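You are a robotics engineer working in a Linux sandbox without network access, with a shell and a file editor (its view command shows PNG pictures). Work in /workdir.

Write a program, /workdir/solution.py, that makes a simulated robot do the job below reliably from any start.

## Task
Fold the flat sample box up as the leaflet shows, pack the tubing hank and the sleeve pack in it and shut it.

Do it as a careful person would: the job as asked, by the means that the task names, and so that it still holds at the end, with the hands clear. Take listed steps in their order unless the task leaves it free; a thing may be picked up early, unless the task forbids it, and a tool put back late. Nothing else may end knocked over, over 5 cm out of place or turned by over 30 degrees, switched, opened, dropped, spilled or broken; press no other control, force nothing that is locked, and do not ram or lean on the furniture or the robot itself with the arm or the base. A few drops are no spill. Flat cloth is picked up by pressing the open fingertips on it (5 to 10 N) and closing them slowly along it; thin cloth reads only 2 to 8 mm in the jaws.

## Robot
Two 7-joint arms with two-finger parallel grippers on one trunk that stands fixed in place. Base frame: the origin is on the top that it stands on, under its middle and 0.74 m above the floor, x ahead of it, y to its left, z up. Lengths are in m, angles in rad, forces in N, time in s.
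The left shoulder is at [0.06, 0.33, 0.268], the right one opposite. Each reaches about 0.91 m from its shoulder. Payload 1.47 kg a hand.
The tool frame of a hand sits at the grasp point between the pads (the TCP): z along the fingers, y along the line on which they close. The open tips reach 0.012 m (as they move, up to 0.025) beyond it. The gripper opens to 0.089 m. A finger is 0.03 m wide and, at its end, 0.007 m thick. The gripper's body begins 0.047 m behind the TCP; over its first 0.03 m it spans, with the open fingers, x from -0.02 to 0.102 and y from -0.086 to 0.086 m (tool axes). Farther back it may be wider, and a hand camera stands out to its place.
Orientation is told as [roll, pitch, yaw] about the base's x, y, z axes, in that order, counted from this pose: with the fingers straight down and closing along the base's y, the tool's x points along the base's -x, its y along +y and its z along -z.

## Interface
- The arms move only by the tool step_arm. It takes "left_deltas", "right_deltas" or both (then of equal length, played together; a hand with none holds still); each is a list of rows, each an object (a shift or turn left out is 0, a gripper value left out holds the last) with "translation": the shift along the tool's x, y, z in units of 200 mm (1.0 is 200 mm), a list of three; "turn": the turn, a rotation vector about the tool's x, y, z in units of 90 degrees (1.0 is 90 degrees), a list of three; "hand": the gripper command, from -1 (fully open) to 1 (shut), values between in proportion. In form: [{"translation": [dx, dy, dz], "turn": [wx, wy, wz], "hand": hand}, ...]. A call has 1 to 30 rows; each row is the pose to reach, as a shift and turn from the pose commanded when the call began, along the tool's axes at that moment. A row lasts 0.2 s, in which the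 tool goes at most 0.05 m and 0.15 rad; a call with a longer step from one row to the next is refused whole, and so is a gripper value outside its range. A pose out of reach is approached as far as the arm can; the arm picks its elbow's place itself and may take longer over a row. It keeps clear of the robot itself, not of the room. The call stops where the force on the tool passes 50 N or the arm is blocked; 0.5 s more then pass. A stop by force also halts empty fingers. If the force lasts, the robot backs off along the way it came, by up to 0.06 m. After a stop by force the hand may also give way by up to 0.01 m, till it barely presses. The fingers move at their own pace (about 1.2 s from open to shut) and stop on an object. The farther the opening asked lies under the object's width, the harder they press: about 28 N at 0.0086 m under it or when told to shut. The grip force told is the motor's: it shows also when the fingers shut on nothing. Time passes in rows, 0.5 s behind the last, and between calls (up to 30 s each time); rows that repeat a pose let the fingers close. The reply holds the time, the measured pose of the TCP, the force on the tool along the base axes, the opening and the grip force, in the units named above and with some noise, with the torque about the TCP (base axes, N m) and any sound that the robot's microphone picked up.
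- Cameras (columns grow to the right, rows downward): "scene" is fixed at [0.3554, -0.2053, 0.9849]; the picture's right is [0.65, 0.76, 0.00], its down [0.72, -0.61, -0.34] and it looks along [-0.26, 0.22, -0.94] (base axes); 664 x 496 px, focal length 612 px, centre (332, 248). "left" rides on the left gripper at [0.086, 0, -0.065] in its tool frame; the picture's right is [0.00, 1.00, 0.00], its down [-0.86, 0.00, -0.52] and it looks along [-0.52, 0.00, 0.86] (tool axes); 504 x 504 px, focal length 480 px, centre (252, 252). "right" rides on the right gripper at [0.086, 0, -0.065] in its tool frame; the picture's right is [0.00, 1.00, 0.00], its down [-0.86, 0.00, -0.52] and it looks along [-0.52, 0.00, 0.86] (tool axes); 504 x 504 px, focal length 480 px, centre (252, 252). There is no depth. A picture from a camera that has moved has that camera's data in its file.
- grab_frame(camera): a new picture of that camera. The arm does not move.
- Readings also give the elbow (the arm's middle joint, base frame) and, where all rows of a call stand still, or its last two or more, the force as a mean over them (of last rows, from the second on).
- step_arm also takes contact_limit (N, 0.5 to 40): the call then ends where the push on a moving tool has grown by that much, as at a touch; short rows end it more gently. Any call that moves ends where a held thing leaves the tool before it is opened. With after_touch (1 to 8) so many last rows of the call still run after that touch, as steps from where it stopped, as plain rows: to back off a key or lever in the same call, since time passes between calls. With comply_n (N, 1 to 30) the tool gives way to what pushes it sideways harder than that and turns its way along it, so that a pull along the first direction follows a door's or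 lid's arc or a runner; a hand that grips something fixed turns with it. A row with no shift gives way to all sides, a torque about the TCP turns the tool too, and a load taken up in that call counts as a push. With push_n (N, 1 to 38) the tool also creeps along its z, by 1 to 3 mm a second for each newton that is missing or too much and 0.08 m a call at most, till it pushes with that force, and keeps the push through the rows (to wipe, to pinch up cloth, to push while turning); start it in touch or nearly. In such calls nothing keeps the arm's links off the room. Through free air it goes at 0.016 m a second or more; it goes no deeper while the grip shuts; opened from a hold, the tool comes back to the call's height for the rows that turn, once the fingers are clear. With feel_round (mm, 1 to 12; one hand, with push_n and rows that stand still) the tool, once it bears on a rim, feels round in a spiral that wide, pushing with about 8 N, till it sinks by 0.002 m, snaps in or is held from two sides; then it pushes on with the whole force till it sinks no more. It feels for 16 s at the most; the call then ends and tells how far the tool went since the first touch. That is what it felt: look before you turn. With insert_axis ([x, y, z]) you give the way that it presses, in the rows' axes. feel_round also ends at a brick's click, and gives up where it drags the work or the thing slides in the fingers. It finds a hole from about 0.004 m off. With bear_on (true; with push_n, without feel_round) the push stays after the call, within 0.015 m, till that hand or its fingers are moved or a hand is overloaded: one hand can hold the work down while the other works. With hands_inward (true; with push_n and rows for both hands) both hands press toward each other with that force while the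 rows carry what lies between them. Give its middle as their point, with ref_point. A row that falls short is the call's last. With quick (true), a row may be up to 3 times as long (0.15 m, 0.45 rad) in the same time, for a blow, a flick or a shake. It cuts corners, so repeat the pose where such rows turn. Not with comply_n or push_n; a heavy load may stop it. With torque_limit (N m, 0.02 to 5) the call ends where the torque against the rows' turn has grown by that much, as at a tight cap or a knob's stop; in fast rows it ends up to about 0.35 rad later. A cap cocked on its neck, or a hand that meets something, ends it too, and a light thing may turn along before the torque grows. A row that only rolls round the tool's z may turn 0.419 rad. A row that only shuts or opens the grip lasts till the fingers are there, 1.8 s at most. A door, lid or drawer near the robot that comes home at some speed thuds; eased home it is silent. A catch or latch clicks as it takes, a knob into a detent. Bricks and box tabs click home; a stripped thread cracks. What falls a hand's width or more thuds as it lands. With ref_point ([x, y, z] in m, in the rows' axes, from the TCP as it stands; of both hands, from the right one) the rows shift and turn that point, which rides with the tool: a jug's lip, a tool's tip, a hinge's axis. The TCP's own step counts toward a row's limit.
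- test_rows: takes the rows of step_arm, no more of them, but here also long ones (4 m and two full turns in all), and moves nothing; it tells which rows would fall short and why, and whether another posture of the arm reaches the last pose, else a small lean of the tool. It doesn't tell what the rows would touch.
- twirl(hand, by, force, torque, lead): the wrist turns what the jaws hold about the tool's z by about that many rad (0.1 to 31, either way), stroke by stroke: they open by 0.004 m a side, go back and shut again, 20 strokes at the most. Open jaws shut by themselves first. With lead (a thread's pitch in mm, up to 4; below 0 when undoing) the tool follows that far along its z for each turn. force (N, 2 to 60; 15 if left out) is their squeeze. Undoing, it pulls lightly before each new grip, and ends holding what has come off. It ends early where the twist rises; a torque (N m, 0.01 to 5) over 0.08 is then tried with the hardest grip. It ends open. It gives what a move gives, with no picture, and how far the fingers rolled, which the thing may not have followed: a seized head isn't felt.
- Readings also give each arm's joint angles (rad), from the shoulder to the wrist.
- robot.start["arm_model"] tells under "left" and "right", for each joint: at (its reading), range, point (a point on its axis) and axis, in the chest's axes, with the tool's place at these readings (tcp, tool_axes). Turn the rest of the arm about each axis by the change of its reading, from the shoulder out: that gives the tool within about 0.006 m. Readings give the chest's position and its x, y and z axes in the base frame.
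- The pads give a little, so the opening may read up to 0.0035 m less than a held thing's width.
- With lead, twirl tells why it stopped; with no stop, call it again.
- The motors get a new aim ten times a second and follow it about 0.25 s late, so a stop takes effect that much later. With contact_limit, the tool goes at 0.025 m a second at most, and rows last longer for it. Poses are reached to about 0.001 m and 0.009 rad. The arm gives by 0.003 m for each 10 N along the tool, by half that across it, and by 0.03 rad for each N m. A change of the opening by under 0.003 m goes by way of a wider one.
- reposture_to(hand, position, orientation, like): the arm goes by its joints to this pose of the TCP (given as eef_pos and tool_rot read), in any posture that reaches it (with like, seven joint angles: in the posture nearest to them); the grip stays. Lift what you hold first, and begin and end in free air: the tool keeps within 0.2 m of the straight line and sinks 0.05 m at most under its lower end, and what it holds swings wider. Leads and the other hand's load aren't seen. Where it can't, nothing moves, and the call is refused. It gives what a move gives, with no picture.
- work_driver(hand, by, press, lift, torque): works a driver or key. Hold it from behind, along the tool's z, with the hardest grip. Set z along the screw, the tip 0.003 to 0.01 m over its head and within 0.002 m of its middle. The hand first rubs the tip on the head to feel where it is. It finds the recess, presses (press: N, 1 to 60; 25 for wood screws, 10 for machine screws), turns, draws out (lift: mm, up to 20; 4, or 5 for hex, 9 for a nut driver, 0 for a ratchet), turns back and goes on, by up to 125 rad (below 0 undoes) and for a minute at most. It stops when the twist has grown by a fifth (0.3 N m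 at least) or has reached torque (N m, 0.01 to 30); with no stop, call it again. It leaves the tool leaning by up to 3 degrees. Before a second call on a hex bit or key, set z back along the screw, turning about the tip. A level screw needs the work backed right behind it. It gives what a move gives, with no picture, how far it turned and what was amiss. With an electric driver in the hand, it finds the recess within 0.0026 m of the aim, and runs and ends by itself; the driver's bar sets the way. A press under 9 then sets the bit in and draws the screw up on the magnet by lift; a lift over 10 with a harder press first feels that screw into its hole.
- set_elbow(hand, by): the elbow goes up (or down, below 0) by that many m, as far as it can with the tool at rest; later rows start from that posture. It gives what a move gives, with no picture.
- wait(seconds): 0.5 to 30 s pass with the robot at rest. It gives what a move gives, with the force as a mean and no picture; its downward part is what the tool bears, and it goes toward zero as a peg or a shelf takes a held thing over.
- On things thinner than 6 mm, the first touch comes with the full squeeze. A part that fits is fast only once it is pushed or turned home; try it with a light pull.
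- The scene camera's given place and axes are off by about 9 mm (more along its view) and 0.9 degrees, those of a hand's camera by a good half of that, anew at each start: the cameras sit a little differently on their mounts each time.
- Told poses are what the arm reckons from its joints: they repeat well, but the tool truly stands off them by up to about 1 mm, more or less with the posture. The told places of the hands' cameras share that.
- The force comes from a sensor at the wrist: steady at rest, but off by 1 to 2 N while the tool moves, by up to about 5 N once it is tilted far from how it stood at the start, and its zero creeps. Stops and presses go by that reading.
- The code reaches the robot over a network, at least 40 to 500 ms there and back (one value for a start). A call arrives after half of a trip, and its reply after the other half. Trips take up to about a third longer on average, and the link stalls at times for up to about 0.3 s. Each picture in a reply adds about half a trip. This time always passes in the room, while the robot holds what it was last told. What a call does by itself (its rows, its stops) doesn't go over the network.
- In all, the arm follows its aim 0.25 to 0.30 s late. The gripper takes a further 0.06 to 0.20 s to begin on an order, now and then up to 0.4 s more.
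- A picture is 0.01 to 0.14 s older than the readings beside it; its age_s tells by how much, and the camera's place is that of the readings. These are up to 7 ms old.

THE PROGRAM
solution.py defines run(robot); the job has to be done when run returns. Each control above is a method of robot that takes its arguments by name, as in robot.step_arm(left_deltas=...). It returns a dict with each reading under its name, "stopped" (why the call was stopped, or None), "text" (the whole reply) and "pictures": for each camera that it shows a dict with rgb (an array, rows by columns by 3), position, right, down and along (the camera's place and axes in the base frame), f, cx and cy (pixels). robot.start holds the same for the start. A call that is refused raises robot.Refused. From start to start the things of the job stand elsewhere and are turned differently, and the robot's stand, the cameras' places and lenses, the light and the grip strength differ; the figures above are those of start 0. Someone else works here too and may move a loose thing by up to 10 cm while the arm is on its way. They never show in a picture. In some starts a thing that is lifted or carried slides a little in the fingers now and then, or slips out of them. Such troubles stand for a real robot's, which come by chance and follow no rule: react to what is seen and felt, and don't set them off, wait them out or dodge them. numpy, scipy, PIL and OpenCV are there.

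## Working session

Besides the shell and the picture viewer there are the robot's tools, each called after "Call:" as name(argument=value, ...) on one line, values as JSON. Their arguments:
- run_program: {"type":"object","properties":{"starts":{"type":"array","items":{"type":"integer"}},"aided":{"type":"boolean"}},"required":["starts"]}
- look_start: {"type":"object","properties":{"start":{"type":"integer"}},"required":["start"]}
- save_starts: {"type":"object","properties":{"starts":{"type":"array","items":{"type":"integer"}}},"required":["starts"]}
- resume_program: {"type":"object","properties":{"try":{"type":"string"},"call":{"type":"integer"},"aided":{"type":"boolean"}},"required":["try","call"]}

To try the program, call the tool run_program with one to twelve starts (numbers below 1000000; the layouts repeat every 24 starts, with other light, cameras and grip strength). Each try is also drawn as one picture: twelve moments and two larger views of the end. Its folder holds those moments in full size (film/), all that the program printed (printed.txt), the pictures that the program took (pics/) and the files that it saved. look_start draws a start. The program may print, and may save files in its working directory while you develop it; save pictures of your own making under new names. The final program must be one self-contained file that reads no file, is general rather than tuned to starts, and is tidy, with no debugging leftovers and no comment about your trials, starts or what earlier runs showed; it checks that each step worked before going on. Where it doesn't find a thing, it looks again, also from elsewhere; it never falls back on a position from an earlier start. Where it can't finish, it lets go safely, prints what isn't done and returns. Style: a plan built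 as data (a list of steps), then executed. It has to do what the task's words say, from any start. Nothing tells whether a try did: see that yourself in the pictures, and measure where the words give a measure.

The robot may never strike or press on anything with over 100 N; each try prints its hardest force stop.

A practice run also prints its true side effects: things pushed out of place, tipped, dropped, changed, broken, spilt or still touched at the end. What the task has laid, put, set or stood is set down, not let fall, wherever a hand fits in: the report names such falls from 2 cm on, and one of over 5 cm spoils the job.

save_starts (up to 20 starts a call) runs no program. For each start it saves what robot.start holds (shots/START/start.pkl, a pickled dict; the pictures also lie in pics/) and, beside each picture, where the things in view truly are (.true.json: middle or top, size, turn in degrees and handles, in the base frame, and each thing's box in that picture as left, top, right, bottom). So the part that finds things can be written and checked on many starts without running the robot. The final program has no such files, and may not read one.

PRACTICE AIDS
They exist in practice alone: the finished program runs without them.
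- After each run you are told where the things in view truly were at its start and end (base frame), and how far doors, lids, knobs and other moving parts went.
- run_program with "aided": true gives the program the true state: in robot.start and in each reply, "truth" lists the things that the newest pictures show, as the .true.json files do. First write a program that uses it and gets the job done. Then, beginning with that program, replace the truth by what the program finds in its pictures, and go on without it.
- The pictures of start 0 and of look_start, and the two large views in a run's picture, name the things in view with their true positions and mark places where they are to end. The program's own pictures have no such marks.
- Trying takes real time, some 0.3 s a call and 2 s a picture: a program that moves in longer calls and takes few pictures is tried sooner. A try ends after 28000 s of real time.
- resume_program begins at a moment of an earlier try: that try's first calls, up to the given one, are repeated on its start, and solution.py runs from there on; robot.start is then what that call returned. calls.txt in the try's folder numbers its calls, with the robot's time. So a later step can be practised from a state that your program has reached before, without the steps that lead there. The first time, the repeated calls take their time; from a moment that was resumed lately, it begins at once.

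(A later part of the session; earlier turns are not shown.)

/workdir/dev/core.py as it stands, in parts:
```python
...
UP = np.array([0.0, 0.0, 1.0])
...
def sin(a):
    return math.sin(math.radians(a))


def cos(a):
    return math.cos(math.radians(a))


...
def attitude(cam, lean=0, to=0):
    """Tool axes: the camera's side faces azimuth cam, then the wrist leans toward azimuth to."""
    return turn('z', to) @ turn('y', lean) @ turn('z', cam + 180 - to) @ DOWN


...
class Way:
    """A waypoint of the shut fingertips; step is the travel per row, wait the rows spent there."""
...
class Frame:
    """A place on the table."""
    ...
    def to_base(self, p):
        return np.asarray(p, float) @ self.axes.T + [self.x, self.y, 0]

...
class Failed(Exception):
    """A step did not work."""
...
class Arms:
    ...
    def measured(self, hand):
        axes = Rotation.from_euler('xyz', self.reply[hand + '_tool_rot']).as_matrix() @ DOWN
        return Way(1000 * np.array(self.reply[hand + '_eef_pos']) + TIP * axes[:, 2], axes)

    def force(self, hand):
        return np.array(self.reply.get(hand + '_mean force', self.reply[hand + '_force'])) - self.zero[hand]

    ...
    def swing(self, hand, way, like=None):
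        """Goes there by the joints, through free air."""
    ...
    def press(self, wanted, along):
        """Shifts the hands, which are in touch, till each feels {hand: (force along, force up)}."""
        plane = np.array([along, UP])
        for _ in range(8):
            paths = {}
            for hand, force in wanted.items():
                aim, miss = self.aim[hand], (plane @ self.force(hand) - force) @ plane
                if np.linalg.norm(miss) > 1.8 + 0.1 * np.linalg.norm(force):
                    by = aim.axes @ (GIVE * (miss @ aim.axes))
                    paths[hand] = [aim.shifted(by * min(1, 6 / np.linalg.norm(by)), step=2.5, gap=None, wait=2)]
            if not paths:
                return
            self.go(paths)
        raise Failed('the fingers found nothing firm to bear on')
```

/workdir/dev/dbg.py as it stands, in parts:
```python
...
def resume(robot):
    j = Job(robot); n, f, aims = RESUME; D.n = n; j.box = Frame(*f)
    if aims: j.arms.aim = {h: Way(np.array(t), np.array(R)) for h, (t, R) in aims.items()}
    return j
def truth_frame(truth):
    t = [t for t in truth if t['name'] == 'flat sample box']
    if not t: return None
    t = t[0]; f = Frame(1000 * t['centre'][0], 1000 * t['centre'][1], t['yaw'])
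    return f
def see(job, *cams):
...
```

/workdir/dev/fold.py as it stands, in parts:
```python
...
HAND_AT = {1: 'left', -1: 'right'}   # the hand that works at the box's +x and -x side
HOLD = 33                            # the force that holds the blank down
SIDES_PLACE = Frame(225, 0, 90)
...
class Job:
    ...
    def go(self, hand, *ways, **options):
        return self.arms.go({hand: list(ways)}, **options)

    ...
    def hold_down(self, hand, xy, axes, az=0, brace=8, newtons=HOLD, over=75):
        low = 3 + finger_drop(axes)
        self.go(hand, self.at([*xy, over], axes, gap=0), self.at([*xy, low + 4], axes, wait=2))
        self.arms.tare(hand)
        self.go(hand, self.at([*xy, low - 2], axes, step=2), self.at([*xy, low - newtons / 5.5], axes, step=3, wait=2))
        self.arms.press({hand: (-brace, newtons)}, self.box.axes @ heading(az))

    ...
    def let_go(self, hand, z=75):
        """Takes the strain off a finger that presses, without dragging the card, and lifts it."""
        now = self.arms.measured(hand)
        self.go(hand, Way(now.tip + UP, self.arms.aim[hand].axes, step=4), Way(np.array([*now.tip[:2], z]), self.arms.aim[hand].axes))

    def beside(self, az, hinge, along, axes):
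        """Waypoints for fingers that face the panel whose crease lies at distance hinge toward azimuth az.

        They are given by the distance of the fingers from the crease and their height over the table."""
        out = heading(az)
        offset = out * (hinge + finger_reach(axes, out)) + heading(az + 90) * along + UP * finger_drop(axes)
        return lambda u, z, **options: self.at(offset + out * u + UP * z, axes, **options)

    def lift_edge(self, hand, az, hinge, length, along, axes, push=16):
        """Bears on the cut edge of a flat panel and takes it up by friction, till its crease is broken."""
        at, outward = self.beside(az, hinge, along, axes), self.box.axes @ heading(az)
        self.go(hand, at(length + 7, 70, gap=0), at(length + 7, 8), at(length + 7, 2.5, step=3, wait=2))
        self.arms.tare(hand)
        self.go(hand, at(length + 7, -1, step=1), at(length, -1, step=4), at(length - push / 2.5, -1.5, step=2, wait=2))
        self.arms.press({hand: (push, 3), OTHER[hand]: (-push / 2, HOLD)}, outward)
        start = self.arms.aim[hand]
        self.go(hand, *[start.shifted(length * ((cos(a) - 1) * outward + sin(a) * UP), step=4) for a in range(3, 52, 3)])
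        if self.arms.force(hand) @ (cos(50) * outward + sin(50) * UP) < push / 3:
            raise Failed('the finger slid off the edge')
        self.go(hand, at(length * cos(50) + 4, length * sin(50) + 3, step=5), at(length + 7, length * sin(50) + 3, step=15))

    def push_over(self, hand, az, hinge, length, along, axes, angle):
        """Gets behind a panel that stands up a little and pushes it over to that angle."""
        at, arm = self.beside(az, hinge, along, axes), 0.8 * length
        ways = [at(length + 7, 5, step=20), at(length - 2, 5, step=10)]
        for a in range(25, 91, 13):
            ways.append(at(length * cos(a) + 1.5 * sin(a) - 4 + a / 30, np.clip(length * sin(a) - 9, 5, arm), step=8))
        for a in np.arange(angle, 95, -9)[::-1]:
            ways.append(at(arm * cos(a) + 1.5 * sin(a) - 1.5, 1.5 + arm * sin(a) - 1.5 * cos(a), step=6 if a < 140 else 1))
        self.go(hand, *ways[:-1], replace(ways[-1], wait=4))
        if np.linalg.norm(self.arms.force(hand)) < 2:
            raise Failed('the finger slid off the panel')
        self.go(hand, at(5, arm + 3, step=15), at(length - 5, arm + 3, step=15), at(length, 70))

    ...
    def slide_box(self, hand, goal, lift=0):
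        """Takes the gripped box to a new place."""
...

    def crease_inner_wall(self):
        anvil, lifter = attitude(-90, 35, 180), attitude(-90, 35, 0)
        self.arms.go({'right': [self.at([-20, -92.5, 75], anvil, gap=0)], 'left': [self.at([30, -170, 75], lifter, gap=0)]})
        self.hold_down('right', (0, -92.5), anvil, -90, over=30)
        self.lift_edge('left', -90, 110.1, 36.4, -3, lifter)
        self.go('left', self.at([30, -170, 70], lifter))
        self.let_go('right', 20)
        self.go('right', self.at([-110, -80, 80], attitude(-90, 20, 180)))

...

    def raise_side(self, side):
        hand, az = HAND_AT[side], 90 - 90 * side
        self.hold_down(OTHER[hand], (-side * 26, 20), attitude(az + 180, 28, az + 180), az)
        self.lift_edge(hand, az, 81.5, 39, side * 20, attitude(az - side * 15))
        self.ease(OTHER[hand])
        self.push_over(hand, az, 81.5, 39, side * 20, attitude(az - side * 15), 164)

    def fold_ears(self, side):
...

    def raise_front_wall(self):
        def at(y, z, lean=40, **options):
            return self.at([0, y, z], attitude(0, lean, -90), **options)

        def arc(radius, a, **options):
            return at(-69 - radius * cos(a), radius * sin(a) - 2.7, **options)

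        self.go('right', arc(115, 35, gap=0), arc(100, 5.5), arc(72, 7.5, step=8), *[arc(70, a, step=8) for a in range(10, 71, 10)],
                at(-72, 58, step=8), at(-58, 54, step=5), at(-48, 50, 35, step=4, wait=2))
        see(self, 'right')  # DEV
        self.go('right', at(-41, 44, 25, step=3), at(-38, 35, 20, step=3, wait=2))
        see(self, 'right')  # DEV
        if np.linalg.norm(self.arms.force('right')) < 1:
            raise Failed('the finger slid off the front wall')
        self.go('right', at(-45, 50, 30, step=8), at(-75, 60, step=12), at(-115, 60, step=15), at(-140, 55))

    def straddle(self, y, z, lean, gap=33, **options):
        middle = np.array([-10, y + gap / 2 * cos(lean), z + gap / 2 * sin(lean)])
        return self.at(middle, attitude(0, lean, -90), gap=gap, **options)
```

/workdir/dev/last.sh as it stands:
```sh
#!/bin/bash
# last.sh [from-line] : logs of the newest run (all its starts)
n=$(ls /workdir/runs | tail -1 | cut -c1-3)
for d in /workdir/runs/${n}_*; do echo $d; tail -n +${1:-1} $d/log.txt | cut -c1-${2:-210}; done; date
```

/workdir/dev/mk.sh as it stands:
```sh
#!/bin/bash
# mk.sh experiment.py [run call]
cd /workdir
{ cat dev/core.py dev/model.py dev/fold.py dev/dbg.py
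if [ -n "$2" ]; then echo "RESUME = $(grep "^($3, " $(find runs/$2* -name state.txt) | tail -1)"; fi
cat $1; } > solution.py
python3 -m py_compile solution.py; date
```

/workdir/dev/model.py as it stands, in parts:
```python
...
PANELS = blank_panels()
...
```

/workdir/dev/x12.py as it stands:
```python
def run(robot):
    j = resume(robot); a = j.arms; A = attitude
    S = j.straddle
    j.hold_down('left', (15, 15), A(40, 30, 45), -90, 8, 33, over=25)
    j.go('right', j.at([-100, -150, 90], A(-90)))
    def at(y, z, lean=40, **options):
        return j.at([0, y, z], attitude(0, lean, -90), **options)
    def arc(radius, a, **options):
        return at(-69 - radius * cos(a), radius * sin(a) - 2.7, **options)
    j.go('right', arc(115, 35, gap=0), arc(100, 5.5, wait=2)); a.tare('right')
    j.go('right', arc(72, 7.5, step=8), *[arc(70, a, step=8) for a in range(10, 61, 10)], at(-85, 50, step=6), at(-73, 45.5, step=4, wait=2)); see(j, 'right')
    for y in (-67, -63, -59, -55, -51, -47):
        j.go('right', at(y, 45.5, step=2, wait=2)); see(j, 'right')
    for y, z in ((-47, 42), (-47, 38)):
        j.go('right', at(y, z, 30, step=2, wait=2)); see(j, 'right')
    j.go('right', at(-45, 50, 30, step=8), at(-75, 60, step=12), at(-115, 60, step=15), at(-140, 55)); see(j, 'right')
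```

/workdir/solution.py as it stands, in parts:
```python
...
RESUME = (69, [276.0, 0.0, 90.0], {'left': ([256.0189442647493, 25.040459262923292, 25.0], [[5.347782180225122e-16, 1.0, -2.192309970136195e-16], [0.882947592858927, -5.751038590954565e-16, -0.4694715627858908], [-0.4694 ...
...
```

```bash
cd /workdir; sh dev/last.sh 1 220 | sed 's/LBE.*RW=0//'
```

```text
/workdir/runs/051_start3
#70 172s | l [14.5 15.3 15.5] e[-0.5 0.3 0.5] F[0.9 -0.8 -1.1] g0.0
#71 174s | l [14.1 15.4 9.9] e[-0.9 0.4 4.9] F[1.7 1.5 13.8] g0.0
#72 176s | l [14.2 15.4 9.6] e[-3.2 1.3 9.6] F[0.6 5.1 30.1] g0.0
#73 179s | r [-99.8 -149.7 89.8] e[0.2 0.3 -0.2] F[0.5 0.3 -0.1] g0.0
#74 183s | r [1. -168.1 6.8] e[1. 0.5 -0.1] F[0.1 -0.1 -0.7] g0.0
#75 189s | r [1.1 -75.3 48.8] e[1.1 -2.3 3.3] F[-1.2 -4.2 4.1] g0.0
#76 SEE BW=0 FW=47 IW=90  WT=14 box=([0.0, 0.0, 1.0], 0, 0)
#77 191s | r [1.2 -68.4 48.5] e[1.2 -1.4 3. ] F[0.2 -3.8 4.7] g0.0
#78 SEE BW=0 FW=55 IW=96  WT=13 box=([0.0, 0.0, 1.0], 0, 0)
#79 193s | r [1.2 -64.1 48.8] e[1.2 -1.1 3.3] F[-0.1 -3. 4.7] g0.0
#80 SEE BW=0 FW=60 IW=99  WT=12 box=([0.0, 0.0, 1.0], 0, 0)
#81 195s | r [1.1 -59.9 48.5] e[1.1 -0.9 3. ] F[0.2 -2.5 4.5] g0.0
#82 SEE BW=0 FW=64 IW=102  WT=11 box=([0.0, 0.0, 1.0], 0, 0)
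#83 197s | r [0.9 -55.4 48.2] e[0.9 -0.4 2.7] F[0.3 -2. 3.9] g0.0
#84 SEE BW=0 FW=67 IW=102  WT=11 box=([0.0, 0.0, 1.0], 0, 0)
#85 199s | r [1.2 -50.6 48.3] e[1.2 0.4 2.8] F[0.2 -1.4 3.5] g0.0
#86 SEE BW=0 FW=70 IW=102  WT=10 box=([0.0, 0.0, 1.0], 0, 0)
#87 201s | r [1.2 -46.2 48.2] e[1.2 0.8 2.7] F[-0.2 -1.5 3.6] g0.0
#88 SEE BW=0 FW=72 IW=102  WT=10 box=([0.0, 0.0, 1.0], 0, 0)
#89 203s | r [0.6 -46.9 44.1] e[0.6 0.1 2.1] F[0.7 -0.9 3.9] g0.0
#90 SEE BW=0 FW=67 IW=111  WT=10 box=([0.0, 0.0, 1.0], 0, 0)
#91 205s | r [0.7 -46.9 41.8] e[0.7 0.1 3.8] F[-1.2 -0.8 8.3] g0.0
#92 SEE BW=0 FW=67 IW=114  WT=10 box=([0.0, 0.0, 1.0], 0, 0)
#93 208s | r [0.6 -139.6 55.4] e[0.6 0.4 0.4] F[0. 0.1 0.4] g0.0
#94 SEE BW=0 FW=39 IW=65  WT=1 box=([0.0, 0.0, 1.0], 0, 0)
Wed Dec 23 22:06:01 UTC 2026
```

```bash
cd /workdir; for r in 026 027 028 029 030 031 034 045; do for d in runs/${r}_*; do echo $d; grep -h "SEE" $d/log.txt | grep -oE "^#[0-9]+|FW=[-0-9]+|IW=[-0-9]+|WT=[-0-9]+" | tr '\n' ' ' | cut -c1-600; echo; done; done; cat dev/x5.py
```

```text
runs/026_start3
#6 FW=0 IW=0 WT=0 #8 FW=0 IW=0 WT=0 #12 FW=25 IW=12 WT=14 #14 FW=92 IW=4 WT=4 #16 FW=46 IW=1 WT=1 #18 FW=90 IW=3 WT=4 #20 FW=96 IW=5 WT=6 #22 FW=90 IW=12 WT=13 

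runs/027_start3
#7 FW=0 IW=0 WT=0 #9 FW=0 IW=0 WT=0 #11 FW=0 IW=0 WT=0 #13 FW=0 IW=0 WT=0 #15 FW=0 IW=0 WT=0 

runs/028_start3
#42 FW=0 IW=0 WT=0 

runs/029_start3
#50 FW=0 IW=14 WT=29 #52 FW=0 IW=10 WT=99 #54 FW=0 IW=2 WT=51 #58 FW=2 IW=6 WT=84 

runs/030_start3
#60 FW=44 IW=2 WT=58 #62 FW=83 IW=1 WT=46 #64 FW=41 IW=1 WT=46 

runs/031_start3

runs/034_start3
#43 FW=0 IW=0 WT=0 #50 FW=0 IW=31 WT=10 #52 FW=0 IW=67 WT=9 #54 FW=0 IW=33 WT=0 #61 FW=47 IW=49 WT=5 #63 FW=78 IW=44 WT=3 #65 FW=38 IW=44 WT=2 

runs/045_start10
#18 FW=0 IW=1 WT=34 #24 FW=0 IW=1 WT=34 #38 FW=0 IW=1 WT=34 

runs/045_start3
#16 FW=0 IW=1 WT=35 #22 FW=0 IW=1 WT=35 #35 FW=0 IW=1 WT=35 #40 FW=0 IW=1 WT=34 #43 FW=0 IW=1 WT=34 

def lift_front(j, hand='left'):
    axes = attitude(-75); out = heading(-90); half = reach_of_finger(axes, out); outward = j.box.axes @ out; L = 41
    at = lambda u, z, **o: j.at(out * (64 + u + half) + UP * z, axes, **o)
    j.go(hand, at(L + 35, 60, gap=0), at(L + 35, 8), at(L + 30, 0, step=6), at(L - 9, 0, step=6, wait=2))
    r = L - 9 - j.arms.bear(hand, -outward, 15)
    j.go(hand, *[at(r * cos(a), r * sin(a), step=4) for a in range(5, 51, 5)]); see(j, hand)
    j.go(hand, at(L + 2, r * sin(50) - 6, step=12), at(L + 2, 4, step=12), at(L - 8, 6, step=6), *[at(L * cos(a) - 3, np.clip(L * sin(a) - 10, 6, 26), step=6) for a in range(30, 81, 10)], at(0, 26, step=4, wait=2)); see(j, hand)
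    j.go(hand, at(50, 26, step=15), at(60, 70))
def straddle(j, y, z, lean, gap, x=0, cam=0, **o):
    e = np.array([0, cos(lean), sin(lean)])
    return j.at(np.array([x, y, z]) + gap / 2 * e, attitude(cam, lean, -90), gap=gap, **o)
def run(robot):
    j = resume(robot); a = j.arms; A = attitude
    a.bear('right', -UP, 26)
    lift_front(j); see(j, 'left')
```

```bash
cd /workdir
python3 - <<'E'
s=open('dev/fold.py').read()
a=s.index("    def crease_inner_wall"); b=s.index("    def raise_side")
s=s[:a]+'''    def crease_ear(self):
        anvil, lifter = attitude(-90, 35, 180), attitude(-90, 35, 0)
        self.arms.go({'right': [self.at([80, -35, 75], anvil, gap=0)], 'left': [self.at([120, -135, 75], lifter, gap=0)]})
        self.hold_down('right', (102, -35), anvil, -90, 4, 20, over=30)
        self.lift_edge('left', -90, 60.7, 49.3, 92, lifter, 8)
        self.go('left', self.at([130, -140, 70], lifter))
        self.let_go('right', 20)
        self.go('right', self.at([-60, -60, 80], attitude(-90, 20, 180)))

    def slide_by_ear(self, goal):
        axes = attitude(0, 42, -90)

        def grip(u, back=0, **options):
            return self.at([101, -60.7 - u * cos(48) - back, 1.5 + u * sin(48)], axes, **options)

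        self.go('left', grip(80, 25, gap=30), grip(26, 38), grip(26, step=8, wait=1))
        self.go('left', grip(26, gap=0))
        self.slide_box('left', goal)
        self.go('left', grip(26, gap=30))
        self.go('left', grip(26, 30, step=12), grip(90, 20))

'''+s[b:]
a=s.index("    def raise_front_wall"); b=s.index("    def straddle")
s=s[:a]+'''    def raise_front_wall(self):
        def at(y, z, lean=40, **options):
            return self.at([0, y, z], attitude(0, lean, -90), **options)

        def arc(a, **options):
            return at(-69 - 50 * cos(a), 50 * sin(a) - 2.7, **options)

        self.lift_edge('right', -90, 103.2, 43.3, 0, attitude(-75))
        see(self, 'right')  # DEV
        self.go('right', at(-175, 45), at(-165, 7), *[arc(a, step=8) for a in range(11, 82, 10)], at(-66, 47, step=5, wait=2))
        see(self, 'right')  # DEV
        self.go('right', at(-55, 49, step=4), at(-44, 48, 35, step=4, wait=2))
        see(self, 'right')  # DEV
        self.go('right', at(-36, 40, 25, step=3), at(-34, 29, 15, step=3, wait=2))
        see(self, 'right')  # DEV
        if np.linalg.norm(self.arms.force('right')) < 1:
            raise Failed('the finger slid off the front wall')
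        self.go('right', at(-45, 50, 30, step=8), at(-75, 60, step=12), at(-115, 60, step=15), at(-140, 55))

'''+s[b:]
s=s.replace("OTHER[hand]: (-push / 2, HOLD)}","OTHER[hand]: (-push / 2, 7 + 1.6 * push)}")
open('dev/fold.py','w').write(s)
s=open('dev/core.py').read()
s=s.replace("""                aim, miss = self.aim[hand], (plane @ self.force(hand) - force) @ plane
""","""                under = max(0, -0.5 - self.measured(hand).tip[2])   # beyond its edge, the table is only imagined
                aim, miss = self.aim[hand], (plane @ self.force(hand) + [0, 3 * under] - force) @ plane
""")
open('dev/core.py','w').write(s)
E
cat > dev/x8.py <<'E'
def run(robot):
    j = Job(robot); j.box = truth_frame(robot.start['truth']); a = j.arms; A = attitude
    ext = j.box.to_base([(*p, 0) for v in PANELS.values() for p in v[3]])[:, 0].max(); SIDES_PLACE = Frame(float(np.clip(ext - 50, 240, 285)), 0, 90)
    like = np.radians([45, -20, 0, 130, 0, 60, -45])
    a.swing('left', Way(np.array([310., 130, 130]), A(0)), like); a.swing('right', Way(np.array([310., -190, 130]), A(0)), like)
    j.crease_ear(); see(j, 'left')
    j.slide_by_ear(SIDES_PLACE); j.box = see(j, 'left')
    j.go('left', j.at([140, -40, 80], A(-40), gap=0))
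    for s in (1, -1):
        j.raise_side(s); see(j, HAND_AT[s])
        j.fold_ears(s); j.box = see(j, HAND_AT[s])
        if s > 0:
            j.let_go('right', 60); a.go({'left': [j.at([90, -40, 80], A(-40))], 'right': [j.at([-140, 0, 80], A(195))]})
    S = j.straddle
    j.let_go('left', 25); see(j, 'right'); j.hold_down('left', (15, 30), A(40, 30, 45), -90, over=25)
    j.go('right', j.at([-100, -150, 90], A(-90)))
    j.raise_front_wall(); j.box = see(j, 'right')
    j.go('right', S(-135, 25, 55), S(-110, 23, 55, step=10), S(-67, 25, 55, step=4, wait=2)); see(j, 'right')
    j.go('right', S(-66.5, 23, 42, step=2), S(-66, 19, 33, step=2, wait=2)); see(j, 'right')
    j.go('right', S(-65.5, 14, 15, 25, step=2, wait=2)); see(j, 'right')
    j.go('right', S(-66, 17, 0, 25, step=2), S(-69, 17, 0, 25, step=2, wait=2)); see(j, 'right')
    for g in (14, 7, 0):
        j.go('right', j.at([-10, -60.5, 17], A(0), gap=g, step=3, wait=4)); see(j, 'right')
    j.go('right', j.at([-10, -60.5, 17], A(0), gap=40, step=3, wait=4)); see(j, 'right')
E
sh dev/mk.sh dev/x8.py
```

```text
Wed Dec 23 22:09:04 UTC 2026
```

Call:
run_program(starts=[3], aided=true)

```text
start 3: the program crashed; ended at 196 s after 80 calls; force stops 0; side effects: flat box is still touched; flat box inner is still touched; picture: runs/052_start3/film.png
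truly, at the start (base frame, m): flat sample box middle [0.197, -0.048, 0.002], turned 94.0 degrees; tubing hank middle [0.203, -0.279, 0.009], turned -18.0 degrees; flat sample box inside top [0.195, -0.048, 0.003], turned 94.0 degrees; sleeve pack middle [0.032, 0.187, 0.013], turned 43.0 degrees; flat sample box right front ear middle [0.276, 0.058, 0.002], turned to -0.0 degrees (shut 90.0, open 0.0); flat sample box inner wall middle [0.326, -0.04, 0.002], turned to 0.0 degrees (shut 90.0, open 0.0); flat sample box wall top middle [0.304, -0.041, 0.002], turned to -0.0 degrees (shut 90.0, open 0.0); flat sample box front wall middle [0.281, -0.043, 0.002], turned to -0.0 degrees (shut 90.0, open 0.0); flat sample box right side middle [0.191, 0.053, 0.002], turned to 0.0 degrees (shut 90.0, open 0.0); flat sample box left front ear middle [0.288, -0.144, 0.002], turned to -0.0 degrees (shut 90.0, open 0.0); flat sample box right back ear middle [0.108, 0.047, 0.002], turned to 0.0 degrees (shut 90.0, open 0.0); flat sample box left side middle [0.203, -0.149, 0.002], turned to 0.0 degrees (shut 90.0, open 0.0); flat sample box back wall middle [0.113, -0.053, 0.002], turned to -0.0 degrees (shut 90.0, open 0.0); flat sample box left back ear middle [0.121, -0.154, 0.002], turned to 0.0 degrees (shut 90.0, open 0.0)
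truly, at the end (base frame, m): flat sample box middle [0.276, 0.0, 0.001], turned 90.0 degrees; tubing hank middle [0.203, -0.279, 0.009], turned -18.0 degrees; flat sample box inside top [0.274, 0.0, 0.003], turned 90.0 degrees; sleeve pack middle [0.032, 0.187, 0.013], turned 43.0 degrees; flat sample box inner wall middle [0.39, 0.0, 0.027], turned to 12.7 degrees (shut 90.0, open 0.0); flat sample box right back ear middle [0.21, 0.06, 0.022], turned to 78.5 degrees (shut 90.0, open 0.0); flat sample box back wall middle [0.192, -0.001, 0.001], turned to 0.3 degrees (shut 90.0, open 0.0); flat sample box wall top middle [0.381, 0.0, 0.006], turned to 51.7 degrees (shut 90.0, open 0.0); flat sample box right side middle [0.275, 0.082, 0.021], turned to 87.3 degrees (shut 90.0, open 0.0); flat sample box front wall middle [0.36, 0.0, 0.002], turned to 2.5 degrees (shut 90.0, open 0.0); flat sample box left back ear middle [0.211, -0.061, 0.022], turned to 78.9 degrees (shut 90.0, open 0.0); flat sample box right front ear middle [0.336, 0.058, 0.022], turned to 89.6 degrees (shut 90.0, open 0.0); flat sample box left front ear middle [0.337, -0.058, 0.022], turned to 89.4 degrees (shut 90.0, open 0.0); flat sample box left side middle [0.276, -0.083, 0.021], turned to 87.8 degrees (shut 90.0, open 0.0); flat sample box lid middle [0.114, -0.001, 0.002], turned to 0.0 degrees (shut 90.0, open 0.0); flat sample box left lid wing middle [0.112, -0.093, 0.002], turned to 0.0 degrees (shut 90.0, open 0.0)
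truly, parts that move: flat sample box right front ear turns from 90 (shut) to 0 (open) degrees: -0 at the start, -70.5 to 146.9 on the way, 89.6 at the end; flat sample box inner wall turns from 90 (shut) to 0 (open) degrees: 0 at the start, 0 to 12.7 on the way, 12.7 at the end; flat sample box wall top turns from 90 (shut) to 0 (open) degrees: -0 at the start, -0.5 to 51.7 on the way, 51.7 at the end; flat sample box front wall turns from 90 (shut) to 0 (open) degrees: -0 at the start, -0 to 2.5 on the way, 2.5 at the end; flat sample box right side turns from 90 (shut) to 0 (open) degrees: 0 at the start, -0.3 to 158.2 on the way, 87.3 at the end; flat sample box left front ear turns from 90 (shut) to 0 (open) degrees: -0 at the start, -72 to 146.1 on the way, 89.4 at the end; flat sample box right back ear turns from 90 (shut) to 0 (open) degrees: 0 at the start, -70.5 to 78.8 on the way, 78.5 at the end; flat sample box left side turns from 90 (shut) to 0 (open) degrees: 0 at the start, 0 to 158.7 on the way, 87.8 at the end
Traceback (most recent call last):
  File "solution.py", line 468, in run
    j.raise_front_wall(); j.box = see(j, 'right')
    ~~~~~~~~~~~~~~~~~~^^
  File "solution.py", line 394, in raise_front_wall
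    self.lift_edge('right', -90, 103.2, 43.3, 0, attitude(-75))
    ~~~~~~~~~~~~~~^^^^^^^^^^^^^^^^^^^^^^^^^^^^^^^^^^^^^^^^^^^^^
  File "solution.py", line 316, in lift_edge
    raise Failed('the finger slid off the edge')
<run_path>.Failed: the finger slid off the edge
```

```bash
cd /workdir; sh dev/last.sh 1 200 | cut -c1-180
```

```text
/workdir/runs/052_start3
#1 4s | l [169.8 -125.4 129.8] e[0. 0. 0.] F[0.1 -0. -0.3] g88.7 q[-8 -34 46 152 28 56 16]
#2 8s | r [-149.9 -102.8 129.9] e[0. 0. 0.] F[0.1 0.4 -0.1] g88.7 q[-7 -39 36 158 26 58 8]
#3 10s | r [81.3 -34.4 75.4] e[1.3 0.6 0.4] F[0.4 0.2 0. ] g0.0 | l [119.9 -134.2 75.6] e[-0.1 0.8 0.6] F[0.7 -0.1 -0.4] g0.0
#4 12s | r [102.7 -35.4 10.9] e[0.7 -0.4 0.1] F[0.5 -0.1 -0.1] g0.0
#5 14s | r [102.3 -35.3 5.2] e[0.3 -0.3 2.1] F[-2. 1. 5.7] g0.0
#6 16s | r [102.5 -35.3 4.3] e[2.5 1.5 5.4] F[-2.4 4. 15.3] g0.0
#7 17s | r [102.6 -35.4 4.2] e[3.3 1.4 6.7] F[-3.1 4.6 19. ] g0.0
#8 20s | l [91.6 -131.7 6.7] e[-0.4 0.8 0.5] F[0.6 -0.4 -0.3] g0.0
#9 22s | l [91.9 -126.8 4.4] e[-0.1 -4.5 2.2] F[-0.2 -8.4 0.3] g0.0
#10 24s | l [91.9 -126.8 4.4] e[-0.5 -4.3 3. ] F[-0.2 -8.4 0.4] g0.0
#11 28s | l [92.1 -107. 42.2] e[-0.3 -2.7 2.4] F[1.3 -3.7 4.2] g0.0
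#12 30s | l [92.1 -132.7 44.8] e[0.1 -0.2 0.3] F[-0.1 0.3 0.2] g0.0
#13 31s | l [130.2 -140. 70.8] e[0.2 0. 0.8] F[0. 0. 0.1] g0.0
#14 32s | r [103.3 -35.7 20.4] e[0.5 -0.1 0.4] F[0.1 0.5 0. ] g0.0
#15 34s | r [-59.5 -60.2 80.6] e[0.5 -0.2 0.6] F[0.4 0.3 0.7] g0.0
#16 SEE BW=0 FW=0 IW=0 LBE=0 LFE=0 LID=0 LS=0 LW=0 RBE=0 RFE=24 RS=0 WT=0 box=([0.0, 0.0, 2.0], 0, 0)
#17 40s | l [101. -77.5 21.1] e[-0. 0.6 0.3] F[-1.5 1.9 1.1] g30.0
#18 42s | l [100.7 -75.9 22.9] e[-0.3 2.1 2.1] F[-1.7 2.5 3.8] g4.7
#19 44s | l [99.7 -76.7 23.4] e[-1.3 1.4 2.5] F[-1.9 3.7 7.1] g4.5
#20 46s | l [99.7 -76.8 23.3] e[-1.3 1.3 2.5] F[-1.6 2.2 2.4] g30.0
#21 48s | l [101.1 -140.9 68.4] e[0.1 -0. -0. ] F[-1.8 2. 1.6] g30.0
#22 SEE BW=0 FW=0 IW=0 LBE=0 LFE=0 LID=0 LS=0 LW=0 RBE=0 RFE=25 RS=0 WT=0 box=([-0.0, 11.0, 2.0], 1, 0)
#23 51s | l [140.3 -39.7 79.9] e[0.3 0.3 -0.1] F[-0.7 0.3 -0.5] g0.0
#24 55s | r [-25.3 20.1 14.6] e[0.7 0.1 0.3] F[-0.2 -0.2 -0.1] g0.0
#25 57s | r [-25.3 19.7 9.3] e[0.7 -0.3 5. ] F[-6.6 6.5 28. ] g0.0
#26 58s | r [-25.3 19.6 9.2] e[0.9 -0.4 6.1] F[-7.9 7.9 35.3] g0.0
#27 61s | l [143.5 20.5 2.7] e[-0.6 0.5 0.2] F[-0.8 0.5 -0.5] g0.0
#28 64s | l [136.2 20.5 0. ] e[5.4 0.5 1.5] F[14.7 -0.7 9.9] g0.0
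#29 66s | l [136.1 20.6 0. ] e[6.1 0.6 0.1] F[13.6 -2.4 5.7] g0.0
#30 67s | l [135.9 20.7 0.1] e[7.4 0.6 -0.3] F[16.3 -4. 3.5] g0.0
#31 71s | l [118.1 21.9 32.7] e[4. 1.8 2. ] F[13. 3.2 12.1] g0.0
#32 73s | l [143.6 20.9 33. ] e[-0.5 0.9 0.1] F[0.4 0.1 0.2] g0.0
#33 74s | r [-25.2 19.4 9.3] e[0.6 -0.1 3.2] F[-4.5 4.2 17.5] g0.0
#34 81s | l [70.8 20.7 18.7] e[1.8 0.7 2.7] F[9.9 2.1 11.4] g0.0
#35 84s | l [67.6 20.5 13.4] e[0.5 0.5 1.9] F[7.6 1.6 9.4] g0.0
#36 86s | l [136.9 20.8 70.1] e[-0.3 0.8 0.1] F[-0. -0. 0.2] g0.0
#37 SEE BW=0 FW=0 IW=0 LBE=1 LFE=0 LID=0 LS=0 LW=0 RBE=-34 RFE=-34 RS=87 WT=0 box=([-1.0, -2.0, 2.0], 0, 0)
#38 93s | l [59.7 85.2 6.2] e[-0.9 -0.1 0.7] F[0.1 -0.2 0.1] g0.0
#39 94s | l [59.7 85.4 65.4] e[-1. 0.1 0.4] F[0.2 -0.2 0.5] g0.0
#40 101s | l [51.2 -45.1 5.5] e[-0.6 0.4 0. ] F[0.2 -0.7 0.5] g0.0
#41 103s | l [59.9 -84.8 65.4] e[-0.7 0.5 0.4] F[0.2 -0. 0.2] g0.0
#42 SEE BW=0 FW=0 IW=0 LBE=1 LFE=0 LID=0 LS=0 LW=0 RBE=79 RFE=90 RS=78 WT=0 box=([1.0, -2.0, 2.0], 0, 0)
#43 107s | l [97.3 0.6 33.4] e[0.8 0.6 0.4] F[4.1 -0.1 1.4] g0.0
#44 109s | l [114.4 0.9 70.7] e[-0.6 0.9 0.7] F[0.5 -0. 0.2] g0.0
#45 SEE BW=0 FW=0 IW=0 LBE=1 LFE=0 LID=0 LS=0 LW=0 RBE=79 RFE=90 RS=87 WT=0 box=([1.0, -2.0, 2.0], 0, 0)
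#46 111s | r [-24.7 20.5 60.2] e[0.4 0.2 0.2] F[-0.1 0.4 -0.2] g0.0
#47 113s | l [89.6 -40.2 80.2] e[-0.4 -0.2 0.2] F[-0. -0.3 0.6] g0.0 | r [-140.  0.5 80. ] e[0. 0.5 0. ] F[-0.1 0.5 0.1] g0.0
#48 116s | l [25.6 20.7 14.7] e[-0.4 0.7 0.4] F[0.6 -0.8 0.1] g0.0
#49 118s | l [24.7 20.4 9.5] e[-1.3 0.4 5.2] F[4.7 4.6 19.1] g0.0
#50 120s | l [24.6 20.1 9.3] e[-2. 0.1 8.5] F[6.1 7.4 31.2] g0.0
#51 122s | r [-143.6 20.5 3.4] e[0.5 0.5 0.9] F[-0.2 0.2 0.1] g0.0
#52 125s | r [-136.5 20.  0. ] e[-5.8 0. 1.5] F[-14.2 -0.2 10.4] g0.0
#53 126s | r [-136.4 20.1 0. ] e[-6.7 0.1 0. ] F[-15. -1.9 6.8] g0.0
#54 128s | r [-136.2 20.2 0.1] e[-7.1 0.1 -0.6] F[-13.6 -3.3 2.1] g0.0
#55 132s | r [-118.7 21.2 32.4] e[-4.1 1.1 1.4] F[-11.1 1.8 9.2] g0.0
#56 134s | r [-143.4 20.6 32.7] e[0.8 0.6 -0.2] F[0. 0.3 -0.2] g0.0
#57 135s | l [25.2 19.2 9.4] e[-0.8 -0.5 4.4] F[3.8 2.2 16.2] g0.0
#58 142s | r [-71.9 20.2 18.7] e[-2.9 0.2 2.7] F[-9.7 3.3 11. ] g0.0
#59 144s | r [-68.7 20.4 13.5] e[-1.7 0.4 2. ] F[-8. 3. 10.1] g0.0
#60 146s | r [-136.4 20.3 70.4] e[0.7 0.3 0.4] F[-0.2 0.2 0.1] g0.0
#61 SEE BW=0 FW=0 IW=0 LBE=-35 LFE=-35 LID=0 LS=87 RBE=79 RFE=90 RS=87 RW=0 WT=0 box=([-0.0, -1.0, 2.0], 0, 0)
#62 154s | r [-60.2 85.3 5.6] e[0.4 -0. 0.1] F[-0.1 -0. 0.2] g0.0
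#63 155s | r [-60.1 85.7 66.1] e[0.6 0.4 1.1] F[-0.2 -0.3 0.2] g0.0
#64 162s | r [-51.4 -45. 5.2] e[0.4 0.5 -0.3] F[0.4 0.1 -0.4] g0.0
#65 164s | r [-60.3 -85.4 65.5] e[0.4 -0.1 0.5] F[0.3 -0.1 -0.2] g0.0
#66 SEE BW=0 FW=0 IW=0 LBE=79 LFE=89 LID=0 LS=78 RBE=78 RFE=90 RS=87 RW=0 WT=0 box=([-1.0, -1.0, 2.0], 0, 0)
#67 168s | r [-97.6 0.4 33.2] e[-1.1 0.4 0.2] F[-4. -0.5 0.8] g0.0
#68 170s | r [-114.8 0.5 69.9] e[0.2 0.5 -0.1] F[-0.3 0.4 -0.1] g0.0
#69 SEE BW=0 FW=0 IW=0 LBE=79 LFE=89 LID=0 LS=88 RBE=78 RFE=90 RS=87 RW=0 WT=0 box=([-1.0, -1.0, 2.0], 0, 0)
#70 172s | l [24. 20.6 25.4] e[-1. 0.9 0.4] F[0. 0.5 0.5] g0.0
#71 SEE BW=0 FW=0 IW=0 LBE=79 LFE=89 LID=0 LS=88 RBE=78 RFE=90 RS=87 RW=0 WT=0 box=([0.0, 0.0, 2.0], 0, 0)
#72 175s | l [14.7 30.4 15.8] e[-0.3 0.4 0.8] F[0.5 -0.3 -0.2] g0.0
#73 178s | l [14.5 30.5 10. ] e[-0.5 0.5 5. ] F[2.1 2. 13.4] g0.0
#74 179s | l [14.5 30.4 9.7] e[-3. 1. 9.9] F[1.6 5.2 30.3] g0.0
#75 183s | r [-99.8 -150.2 89.6] e[0.2 -0.2 -0.4] F[0.2 0.4 0.2] g0.0
#76 185s | r [0.6 -169.4 2.9] e[0.6 0.7 0.4] F[0.1 0. 0.3] g0.0
#77 188s | r [0. -162.4 0.6] e[0. -5.7 2.1] F[-0. -8.3 -0. ] g0.0
#78 190s | r [-0.3 -162.  1.5] e[-0.1 -9.8 3.6] F[0.3 -13.4 0.2] g0.0
#79 191s | r [-1.2 -161.5 1.5] e[-1. -10.8 4.2] F[-0.1 -14.4 0.2] g0.0
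#80 196s | r [0.7 -137.5 33.3] e[1. -2.9 2.3] F[-0.2 -4.4 2.4] g0.0
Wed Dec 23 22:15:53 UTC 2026
```

```bash
cd /workdir
sed -i 's|< push / 3:|< 2:|' dev/fold.py
python3 - <<'E'
s=open('dev/x8.py').read()
i=s.index("j.hold_down('left', (15, 30)")
open('dev/x12.py','w').write("def run(robot):\n    j = resume(robot); a = j.arms; A = attitude; S = j.straddle\n    "+s[i:]+"\n")
E
sh dev/mk.sh dev/x12.py 052 71
```

```text
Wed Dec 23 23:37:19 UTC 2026
```

Call:
resume_program(try="runs/052_start3", call=71, aided=true)

```text
start 3: the program crashed; ended at 213 s after 18 calls; force stops 0; side effects: flat box is still touched; picture: runs/053_start3/film.png
truly, at the start (base frame, m): flat sample box middle [0.197, -0.048, 0.002], turned 94.0 degrees; tubing hank middle [0.203, -0.279, 0.009], turned -18.0 degrees; flat sample box inside top [0.195, -0.048, 0.003], turned 94.0 degrees; sleeve pack middle [0.032, 0.187, 0.013], turned 43.0 degrees; flat sample box right front ear middle [0.276, 0.058, 0.002], turned to -0.0 degrees (shut 90.0, open 0.0); flat sample box inner wall middle [0.326, -0.04, 0.002], turned to 0.0 degrees (shut 90.0, open 0.0); flat sample box wall top middle [0.304, -0.041, 0.002], turned to -0.0 degrees (shut 90.0, open 0.0); flat sample box front wall middle [0.281, -0.043, 0.002], turned to -0.0 degrees (shut 90.0, open 0.0); flat sample box right side middle [0.191, 0.053, 0.002], turned to 0.0 degrees (shut 90.0, open 0.0); flat sample box left front ear middle [0.288, -0.144, 0.002], turned to -0.0 degrees (shut 90.0, open 0.0); flat sample box right back ear middle [0.108, 0.047, 0.002], turned to 0.0 degrees (shut 90.0, open 0.0); flat sample box left side middle [0.203, -0.149, 0.002], turned to 0.0 degrees (shut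 90.0, open 0.0); flat sample box back wall middle [0.113, -0.053, 0.002], turned to -0.0 degrees (shut 90.0, open 0.0); flat sample box left back ear middle [0.121, -0.154, 0.002], turned to 0.0 degrees (shut 90.0, open 0.0)
truly, at the end (base frame, m): flat sample box middle [0.276, -0.001, 0.001], turned 90.0 degrees; tubing hank middle [0.203, -0.279, 0.009], turned -18.0 degrees; flat sample box inside top [0.275, -0.001, 0.003], turned 90.0 degrees; sleeve pack middle [0.032, 0.187, 0.013], turned 43.0 degrees; flat sample box back wall middle [0.192, -0.001, 0.001], turned to 0.3 degrees (shut 90.0, open 0.0); flat sample box front wall middle [0.36, 0.0, 0.004], turned to 6.9 degrees (shut 90.0, open 0.0); flat sample box right front ear middle [0.337, 0.058, 0.022], turned to 89.5 degrees (shut 90.0, open 0.0); flat sample box left front ear middle [0.337, -0.058, 0.022], turned to 89.4 degrees (shut 90.0, open 0.0); flat sample box right side middle [0.276, 0.082, 0.021], turned to 87.3 degrees (shut 90.0, open 0.0); flat sample box inner wall middle [0.39, 0.0, 0.03], turned to 0.4 degrees (shut 90.0, open 0.0); flat sample box wall top middle [0.381, 0.0, 0.009], turned to 57.8 degrees (shut 90.0, open 0.0); flat sample box left back ear middle [0.212, -0.061, 0.022], turned to 78.9 degrees (shut 90.0, open 0.0); flat sample box left side middle [0.277, -0.083, 0.021], turned to 87.7 degrees (shut 90.0, open 0.0); flat sample box lid middle [0.114, -0.001, 0.002], turned to 0.0 degrees (shut 90.0, open 0.0); flat sample box left lid wing middle [0.112, -0.093, 0.002], turned to 0.0 degrees (shut 90.0, open 0.0); flat sample box lid flap middle [0.04, -0.002, 0.002], turned to -0.0 degrees (shut 90.0, open 0.0)
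truly, parts that move: flat sample box right front ear turns from 90 (shut) to 0 (open) degrees: -0 at the start, -70.5 to 146.9 on the way, 89.5 at the end; flat sample box inner wall turns from 90 (shut) to 0 (open) degrees: 0 at the start, 0 to 13.2 on the way, 0.4 at the end; flat sample box wall top turns from 90 (shut) to 0 (open) degrees: -0 at the start, -0.5 to 110.9 on the way, 57.8 at the end; flat sample box front wall turns from 90 (shut) to 0 (open) degrees: -0 at the start, -0.1 to 22.8 on the way, 6.9 at the end; flat sample box right side turns from 90 (shut) to 0 (open) degrees: 0 at the start, -0.3 to 158.2 on the way, 87.3 at the end; flat sample box left front ear turns from 90 (shut) to 0 (open) degrees: -0 at the start, -72 to 146.1 on the way, 89.4 at the end; flat sample box right back ear turns from 90 (shut) to 0 (open) degrees: 0 at the start, -70.5 to 78.8 on the way, 78.5 at the end; flat sample box left side turns from 90 (shut) to 0 (open) degrees: 0 at the start, 0 to 158.7 on the way, 87.7 at the end
Traceback (most recent call last):
  File "solution.py", line 457, in run
    j.raise_front_wall(); j.box = see(j, 'right')
    ~~~~~~~~~~~~~~~~~~^^
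  File "solution.py", line 403, in raise_front_wall
    raise Failed('the finger slid off the front wall')
<run_path>.Failed: the finger slid off the front wall
```

```bash
cd /workdir; sh dev/last.sh 9 200 | sed 's/LBE.*RW=0//'
```

```text
/workdir/runs/053_start3
#80 196s | r [0.1 -137.9 33.7] e[0.3 -3.2 2.8] F[-0.2 -4.9 2.4] g0.0
#81 198s | r [-0.1 -170. 35.9] e[-0.1 0.1 -0.3] F[-0. 0.3 0.2] g0.0
#82 SEE BW=0 FW=0 IW=1  WT=22 box=([0.0, 1.0, 1.0], -1, 0)
#83 205s | r [0.3 -87.7 44.9] e[0.3 -2.4 0.3] F[0.2 -3.5 -0.6] g0.0
#84 207s | r [0.5 -66.4 47.8] e[0.5 -0.4 0.8] F[-0.5 -2.5 0.3] g0.0
#85 SEE BW=0 FW=19 IW=8  WT=111 box=([0.0, 1.0, 1.0], -1, 0)
#86 210s | r [0.8 -43.6 48.3] e[0.8 0.4 0.3] F[-0.2 0. -0.7] g0.0
#87 SEE BW=0 FW=7 IW=0  WT=58 box=([-1.0, 1.0, 1.0], -1, 0)
#88 213s | r [0.6 -33.8 29.6] e[0.6 0.2 0.6] F[-0.2 -0.1 -0.5] g0.0
#89 SEE BW=0 FW=7 IW=0  WT=58 box=([-1.0, 1.0, 1.0], -1, 0)
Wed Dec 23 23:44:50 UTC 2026
```

```bash
cd /workdir
cat > dev/x12.py <<'E'
def run(robot):
    j = resume(robot); a = j.arms; A = attitude; S = j.straddle
    j.go('right', j.at([0, -40, 75], A(0, 15, -90)), j.at([0, -150, 75], A(-75)))
    j.lift_edge('right', -90, 64, 40.7, 0, A(-75), clear=32); see(j, 'right')
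    j.push_over('right', -90, 64, 40.7, 0, A(-75), 90, clear=25); j.box = see(j, 'right')
    j.go('right', S(-150, 45, 55), S(-135, 25, 55), S(-110, 23, 55, step=10), S(-67, 25, 55, step=4, wait=2)); see(j, 'right')
    j.go('right', S(-66.5, 23, 42, step=2), S(-66, 19, 33, step=2, wait=2)); see(j, 'right')
    j.go('right', S(-65.5, 14, 15, 25, step=2, wait=2)); see(j, 'right')
    j.go('right', S(-66, 17, 0, 25, step=2), S(-69, 17, 0, 25, step=2, wait=2)); see(j, 'right')
    for g in (14, 7, 0):
        j.go('right', j.at([-10, -60.5, 17], A(0), gap=g, step=3, wait=4)); see(j, 'right')
    j.go('right', j.at([-10, -60.5, 17], A(0), gap=40, step=3, wait=4)); see(j, 'right')
E
python3 - <<'E'
s=open('dev/fold.py').read()
s=s.replace("along, axes, push=16):","along, axes, push=16, clear=7):")
s=s.replace("self.go(hand, at(length + 7, 70, gap=0), at(length + 7, 8), at(length + 7, 2.5, step=3, wait=2))","self.go(hand, at(length + clear, 70, gap=0), at(length + clear, 8), at(length + clear, 2.5, step=3, wait=2))")
s=s.replace("self.go(hand, at(length + 7, -1, step=1), at(length, -1, step=4),","self.go(hand, at(length + 7, 2.5, step=8), at(length + 7, -1, step=1), at(length, -1, step=4),")
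s=s.replace("at(length + 7, length * sin(50) + 3, step=15))","at(length + clear, length * sin(50) + 3, step=15))")
s=s.replace("along, axes, angle):\n        \"\"\"Gets","along, axes, angle, clear=7):\n        \"\"\"Gets")
s=s.replace("ways = [at(length + 7, 5, step=20),","ways = [at(length + clear, 5, step=20),")
s=s.replace("at(length - 5, arm + 3, step=15), at(length, 70))","at(length + clear - 12, arm + 3, step=15), at(length + clear - 7, 70))")
open('dev/fold.py','w').write(s)
E
sh dev/mk.sh dev/x12.py 053 89
```

```text
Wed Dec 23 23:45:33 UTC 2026
```

Call:
resume_program(try="runs/053_start3", call=89, aided=true)

```text
start 3: the program crashed; ended at 230 s after 6 calls; force stops 0; side effects: flat box is still touched; flat box front is still touched; picture: runs/054_start3/film.png
truly, at the start (base frame, m): flat sample box middle [0.197, -0.048, 0.002], turned 94.0 degrees; tubing hank middle [0.203, -0.279, 0.009], turned -18.0 degrees; flat sample box inside top [0.195, -0.048, 0.003], turned 94.0 degrees; sleeve pack middle [0.032, 0.187, 0.013], turned 43.0 degrees; flat sample box right front ear middle [0.276, 0.058, 0.002], turned to -0.0 degrees (shut 90.0, open 0.0); flat sample box inner wall middle [0.326, -0.04, 0.002], turned to 0.0 degrees (shut 90.0, open 0.0); flat sample box wall top middle [0.304, -0.041, 0.002], turned to -0.0 degrees (shut 90.0, open 0.0); flat sample box front wall middle [0.281, -0.043, 0.002], turned to -0.0 degrees (shut 90.0, open 0.0); flat sample box right side middle [0.191, 0.053, 0.002], turned to 0.0 degrees (shut 90.0, open 0.0); flat sample box left front ear middle [0.288, -0.144, 0.002], turned to -0.0 degrees (shut 90.0, open 0.0); flat sample box right back ear middle [0.108,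 0.047, 0.002], turned to 0.0 degrees (shut 90.0, open 0.0); flat sample box left side middle [0.203, -0.149, 0.002], turned to 0.0 degrees (shut 90.0, open 0.0); flat sample box back wall middle [0.113, -0.053, 0.002], turned to -0.0 degrees (shut 90.0, open 0.0); flat sample box left back ear middle [0.121, -0.154, 0.002], turned to 0.0 degrees (shut 90.0, open 0.0)
truly, at the end (base frame, m): flat sample box middle [0.276, -0.001, 0.001], turned 90.0 degrees; tubing hank middle [0.203, -0.279, 0.009], turned -18.0 degrees; flat sample box inside top [0.274, -0.001, 0.003], turned 90.0 degrees; sleeve pack middle [0.032, 0.187, 0.013], turned 43.0 degrees; flat sample box wall top middle [0.352, -0.001, 0.041], turned to 58.4 degrees (shut 90.0, open 0.0); flat sample box inner wall middle [0.338, -0.001, 0.058], turned to 1.5 degrees (shut 90.0, open 0.0); flat sample box front wall middle [0.347, -0.001, 0.02], turned to 68.9 degrees (shut 90.0, open 0.0); flat sample box right back ear middle [0.211, 0.06, 0.022], turned to 78.5 degrees (shut 90.0, open 0.0); flat sample box back wall middle [0.192, -0.001, 0.001], turned to 0.3 degrees (shut 90.0, open 0.0); flat sample box right side middle [0.276, 0.082, 0.021], turned to 87.3 degrees (shut 90.0, open 0.0); flat sample box left front ear middle [0.337, -0.059, 0.022], turned to 89.4 degrees (shut 90.0, open 0.0); flat sample box left back ear middle [0.211, -0.061, 0.022], turned to 78.9 degrees (shut 90.0, open 0.0); flat sample box left side middle [0.276, -0.083, 0.021], turned to 87.7 degrees (shut 90.0, open 0.0); flat sample box lid middle [0.114, -0.001, 0.002], turned to -0.0 degrees (shut 90.0, open 0.0); flat sample box left lid wing middle [0.111, -0.092, 0.002], turned to 0.0 degrees (shut 90.0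, open 0.0); flat sample box lid flap middle [0.04, -0.001, 0.002], turned to -0.0 degrees (shut 90.0, open 0.0)
truly, parts that move: flat sample box right front ear turns from 90 (shut) to 0 (open) degrees: -0 at the start, -0 to 89.6 on the way, 89.5 at the end; flat sample box inner wall turns from 90 (shut) to 0 (open) degrees: 0 at the start, 0 to 13.2 on the way, 1.5 at the end; flat sample box wall top turns from 90 (shut) to 0 (open) degrees: -0 at the start, -0.5 to 110.9 on the way, 58.4 at the end; flat sample box front wall turns from 90 (shut) to 0 (open) degrees: -0 at the start, -0.1 to 68.9 on the way, 68.9 at the end; flat sample box right side turns from 90 (shut) to 0 (open) degrees: 0 at the start, 0 to 87.3 on the way, 87.3 at the end; flat sample box left front ear turns from 90 (shut) to 0 (open) degrees: -0 at the start, -0 to 89.4 on the way, 89.4 at the end; flat sample box right back ear turns from 90 (shut) to 0 (open) degrees: 0 at the start, 0 to 78.5 on the way, 78.5 at the end; flat sample box left side turns from 90 (shut) to 0 (open) degrees: 0 at the start, 0 to 87.8 on the way, 87.7 at the end
Traceback (most recent call last):
  File "solution.py", line 456, in run
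    j.lift_edge('right', -90, 64, 40.7, 0, A(-75), clear=32); see(j, 'right')
    ~~~~~~~~~~~^^^^^^^^^^^^^^^^^^^^^^^^^^^^^^^^^^^^^^^^^^^^^
  File "solution.py", line 316, in lift_edge
    raise Failed('the finger slid off the edge')
<run_path>.Failed: the finger slid off the edge
```

```bash
cd /workdir; sh dev/last.sh 1 200 | sed 's/LBE.*RW=0//'
```

```text
/workdir/runs/054_start3
#90 216s | r [0.1 -149.7 75.4] e[0.1 0.3 0.4] F[-0.2 -0.4 -0.1] g0.0
#91 219s | r [0.1 -153.3 2.7] e[0.1 0. 0.2] F[0.1 0.1 0.2] g0.0
#92 223s | r [0.2 -119.1 0.6] e[0.2 -4.1 2.1] F[0.6 -7.2 1.2] g0.0
#93 224s | r [-0. -118.4 2.3] e[0.2 -8.6 4.2] F[0.7 -12.5 2.1] g0.0
#94 226s | r [-0.2 -118.  2.7] e[0.1 -10.3 4.7] F[0.6 -14.1 2.6] g0.0
#95 230s | r [-0. -94. 30.] e[0.3 -1.4 0.4] F[0.9 -3.3 -0.7] g0.0
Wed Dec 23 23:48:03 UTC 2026
```

```bash
cd /workdir; python3 - <<'E'
s=open('dev/x12.py').read()
a=s.index("    j.go('right', j.at([0, -40"); b=s.index("    j.go('right', S(-150")
s=s[:a]+"""    at = j.beside(-90, 64, 0, A(-75))
    j.go('right', at(2, 30, step=3, wait=2)); see(j, 'right')
    j.go('right', at(50, 30, step=12), at(60, 60)); j.box = see(j, 'right')
"""+s[b:]
open('dev/x12.py','w').write(s)
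s=open('dev/fold.py').read()
s=s.replace("if self.arms.force(hand) @ (cos(50) * outward + sin(50) * UP) < 2:","if np.linalg.norm(self.arms.force(hand)) < 1.8:")
open('dev/fold.py','w').write(s)
E
sh dev/mk.sh dev/x12.py 054 95
```

```text
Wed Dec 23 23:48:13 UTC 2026
```

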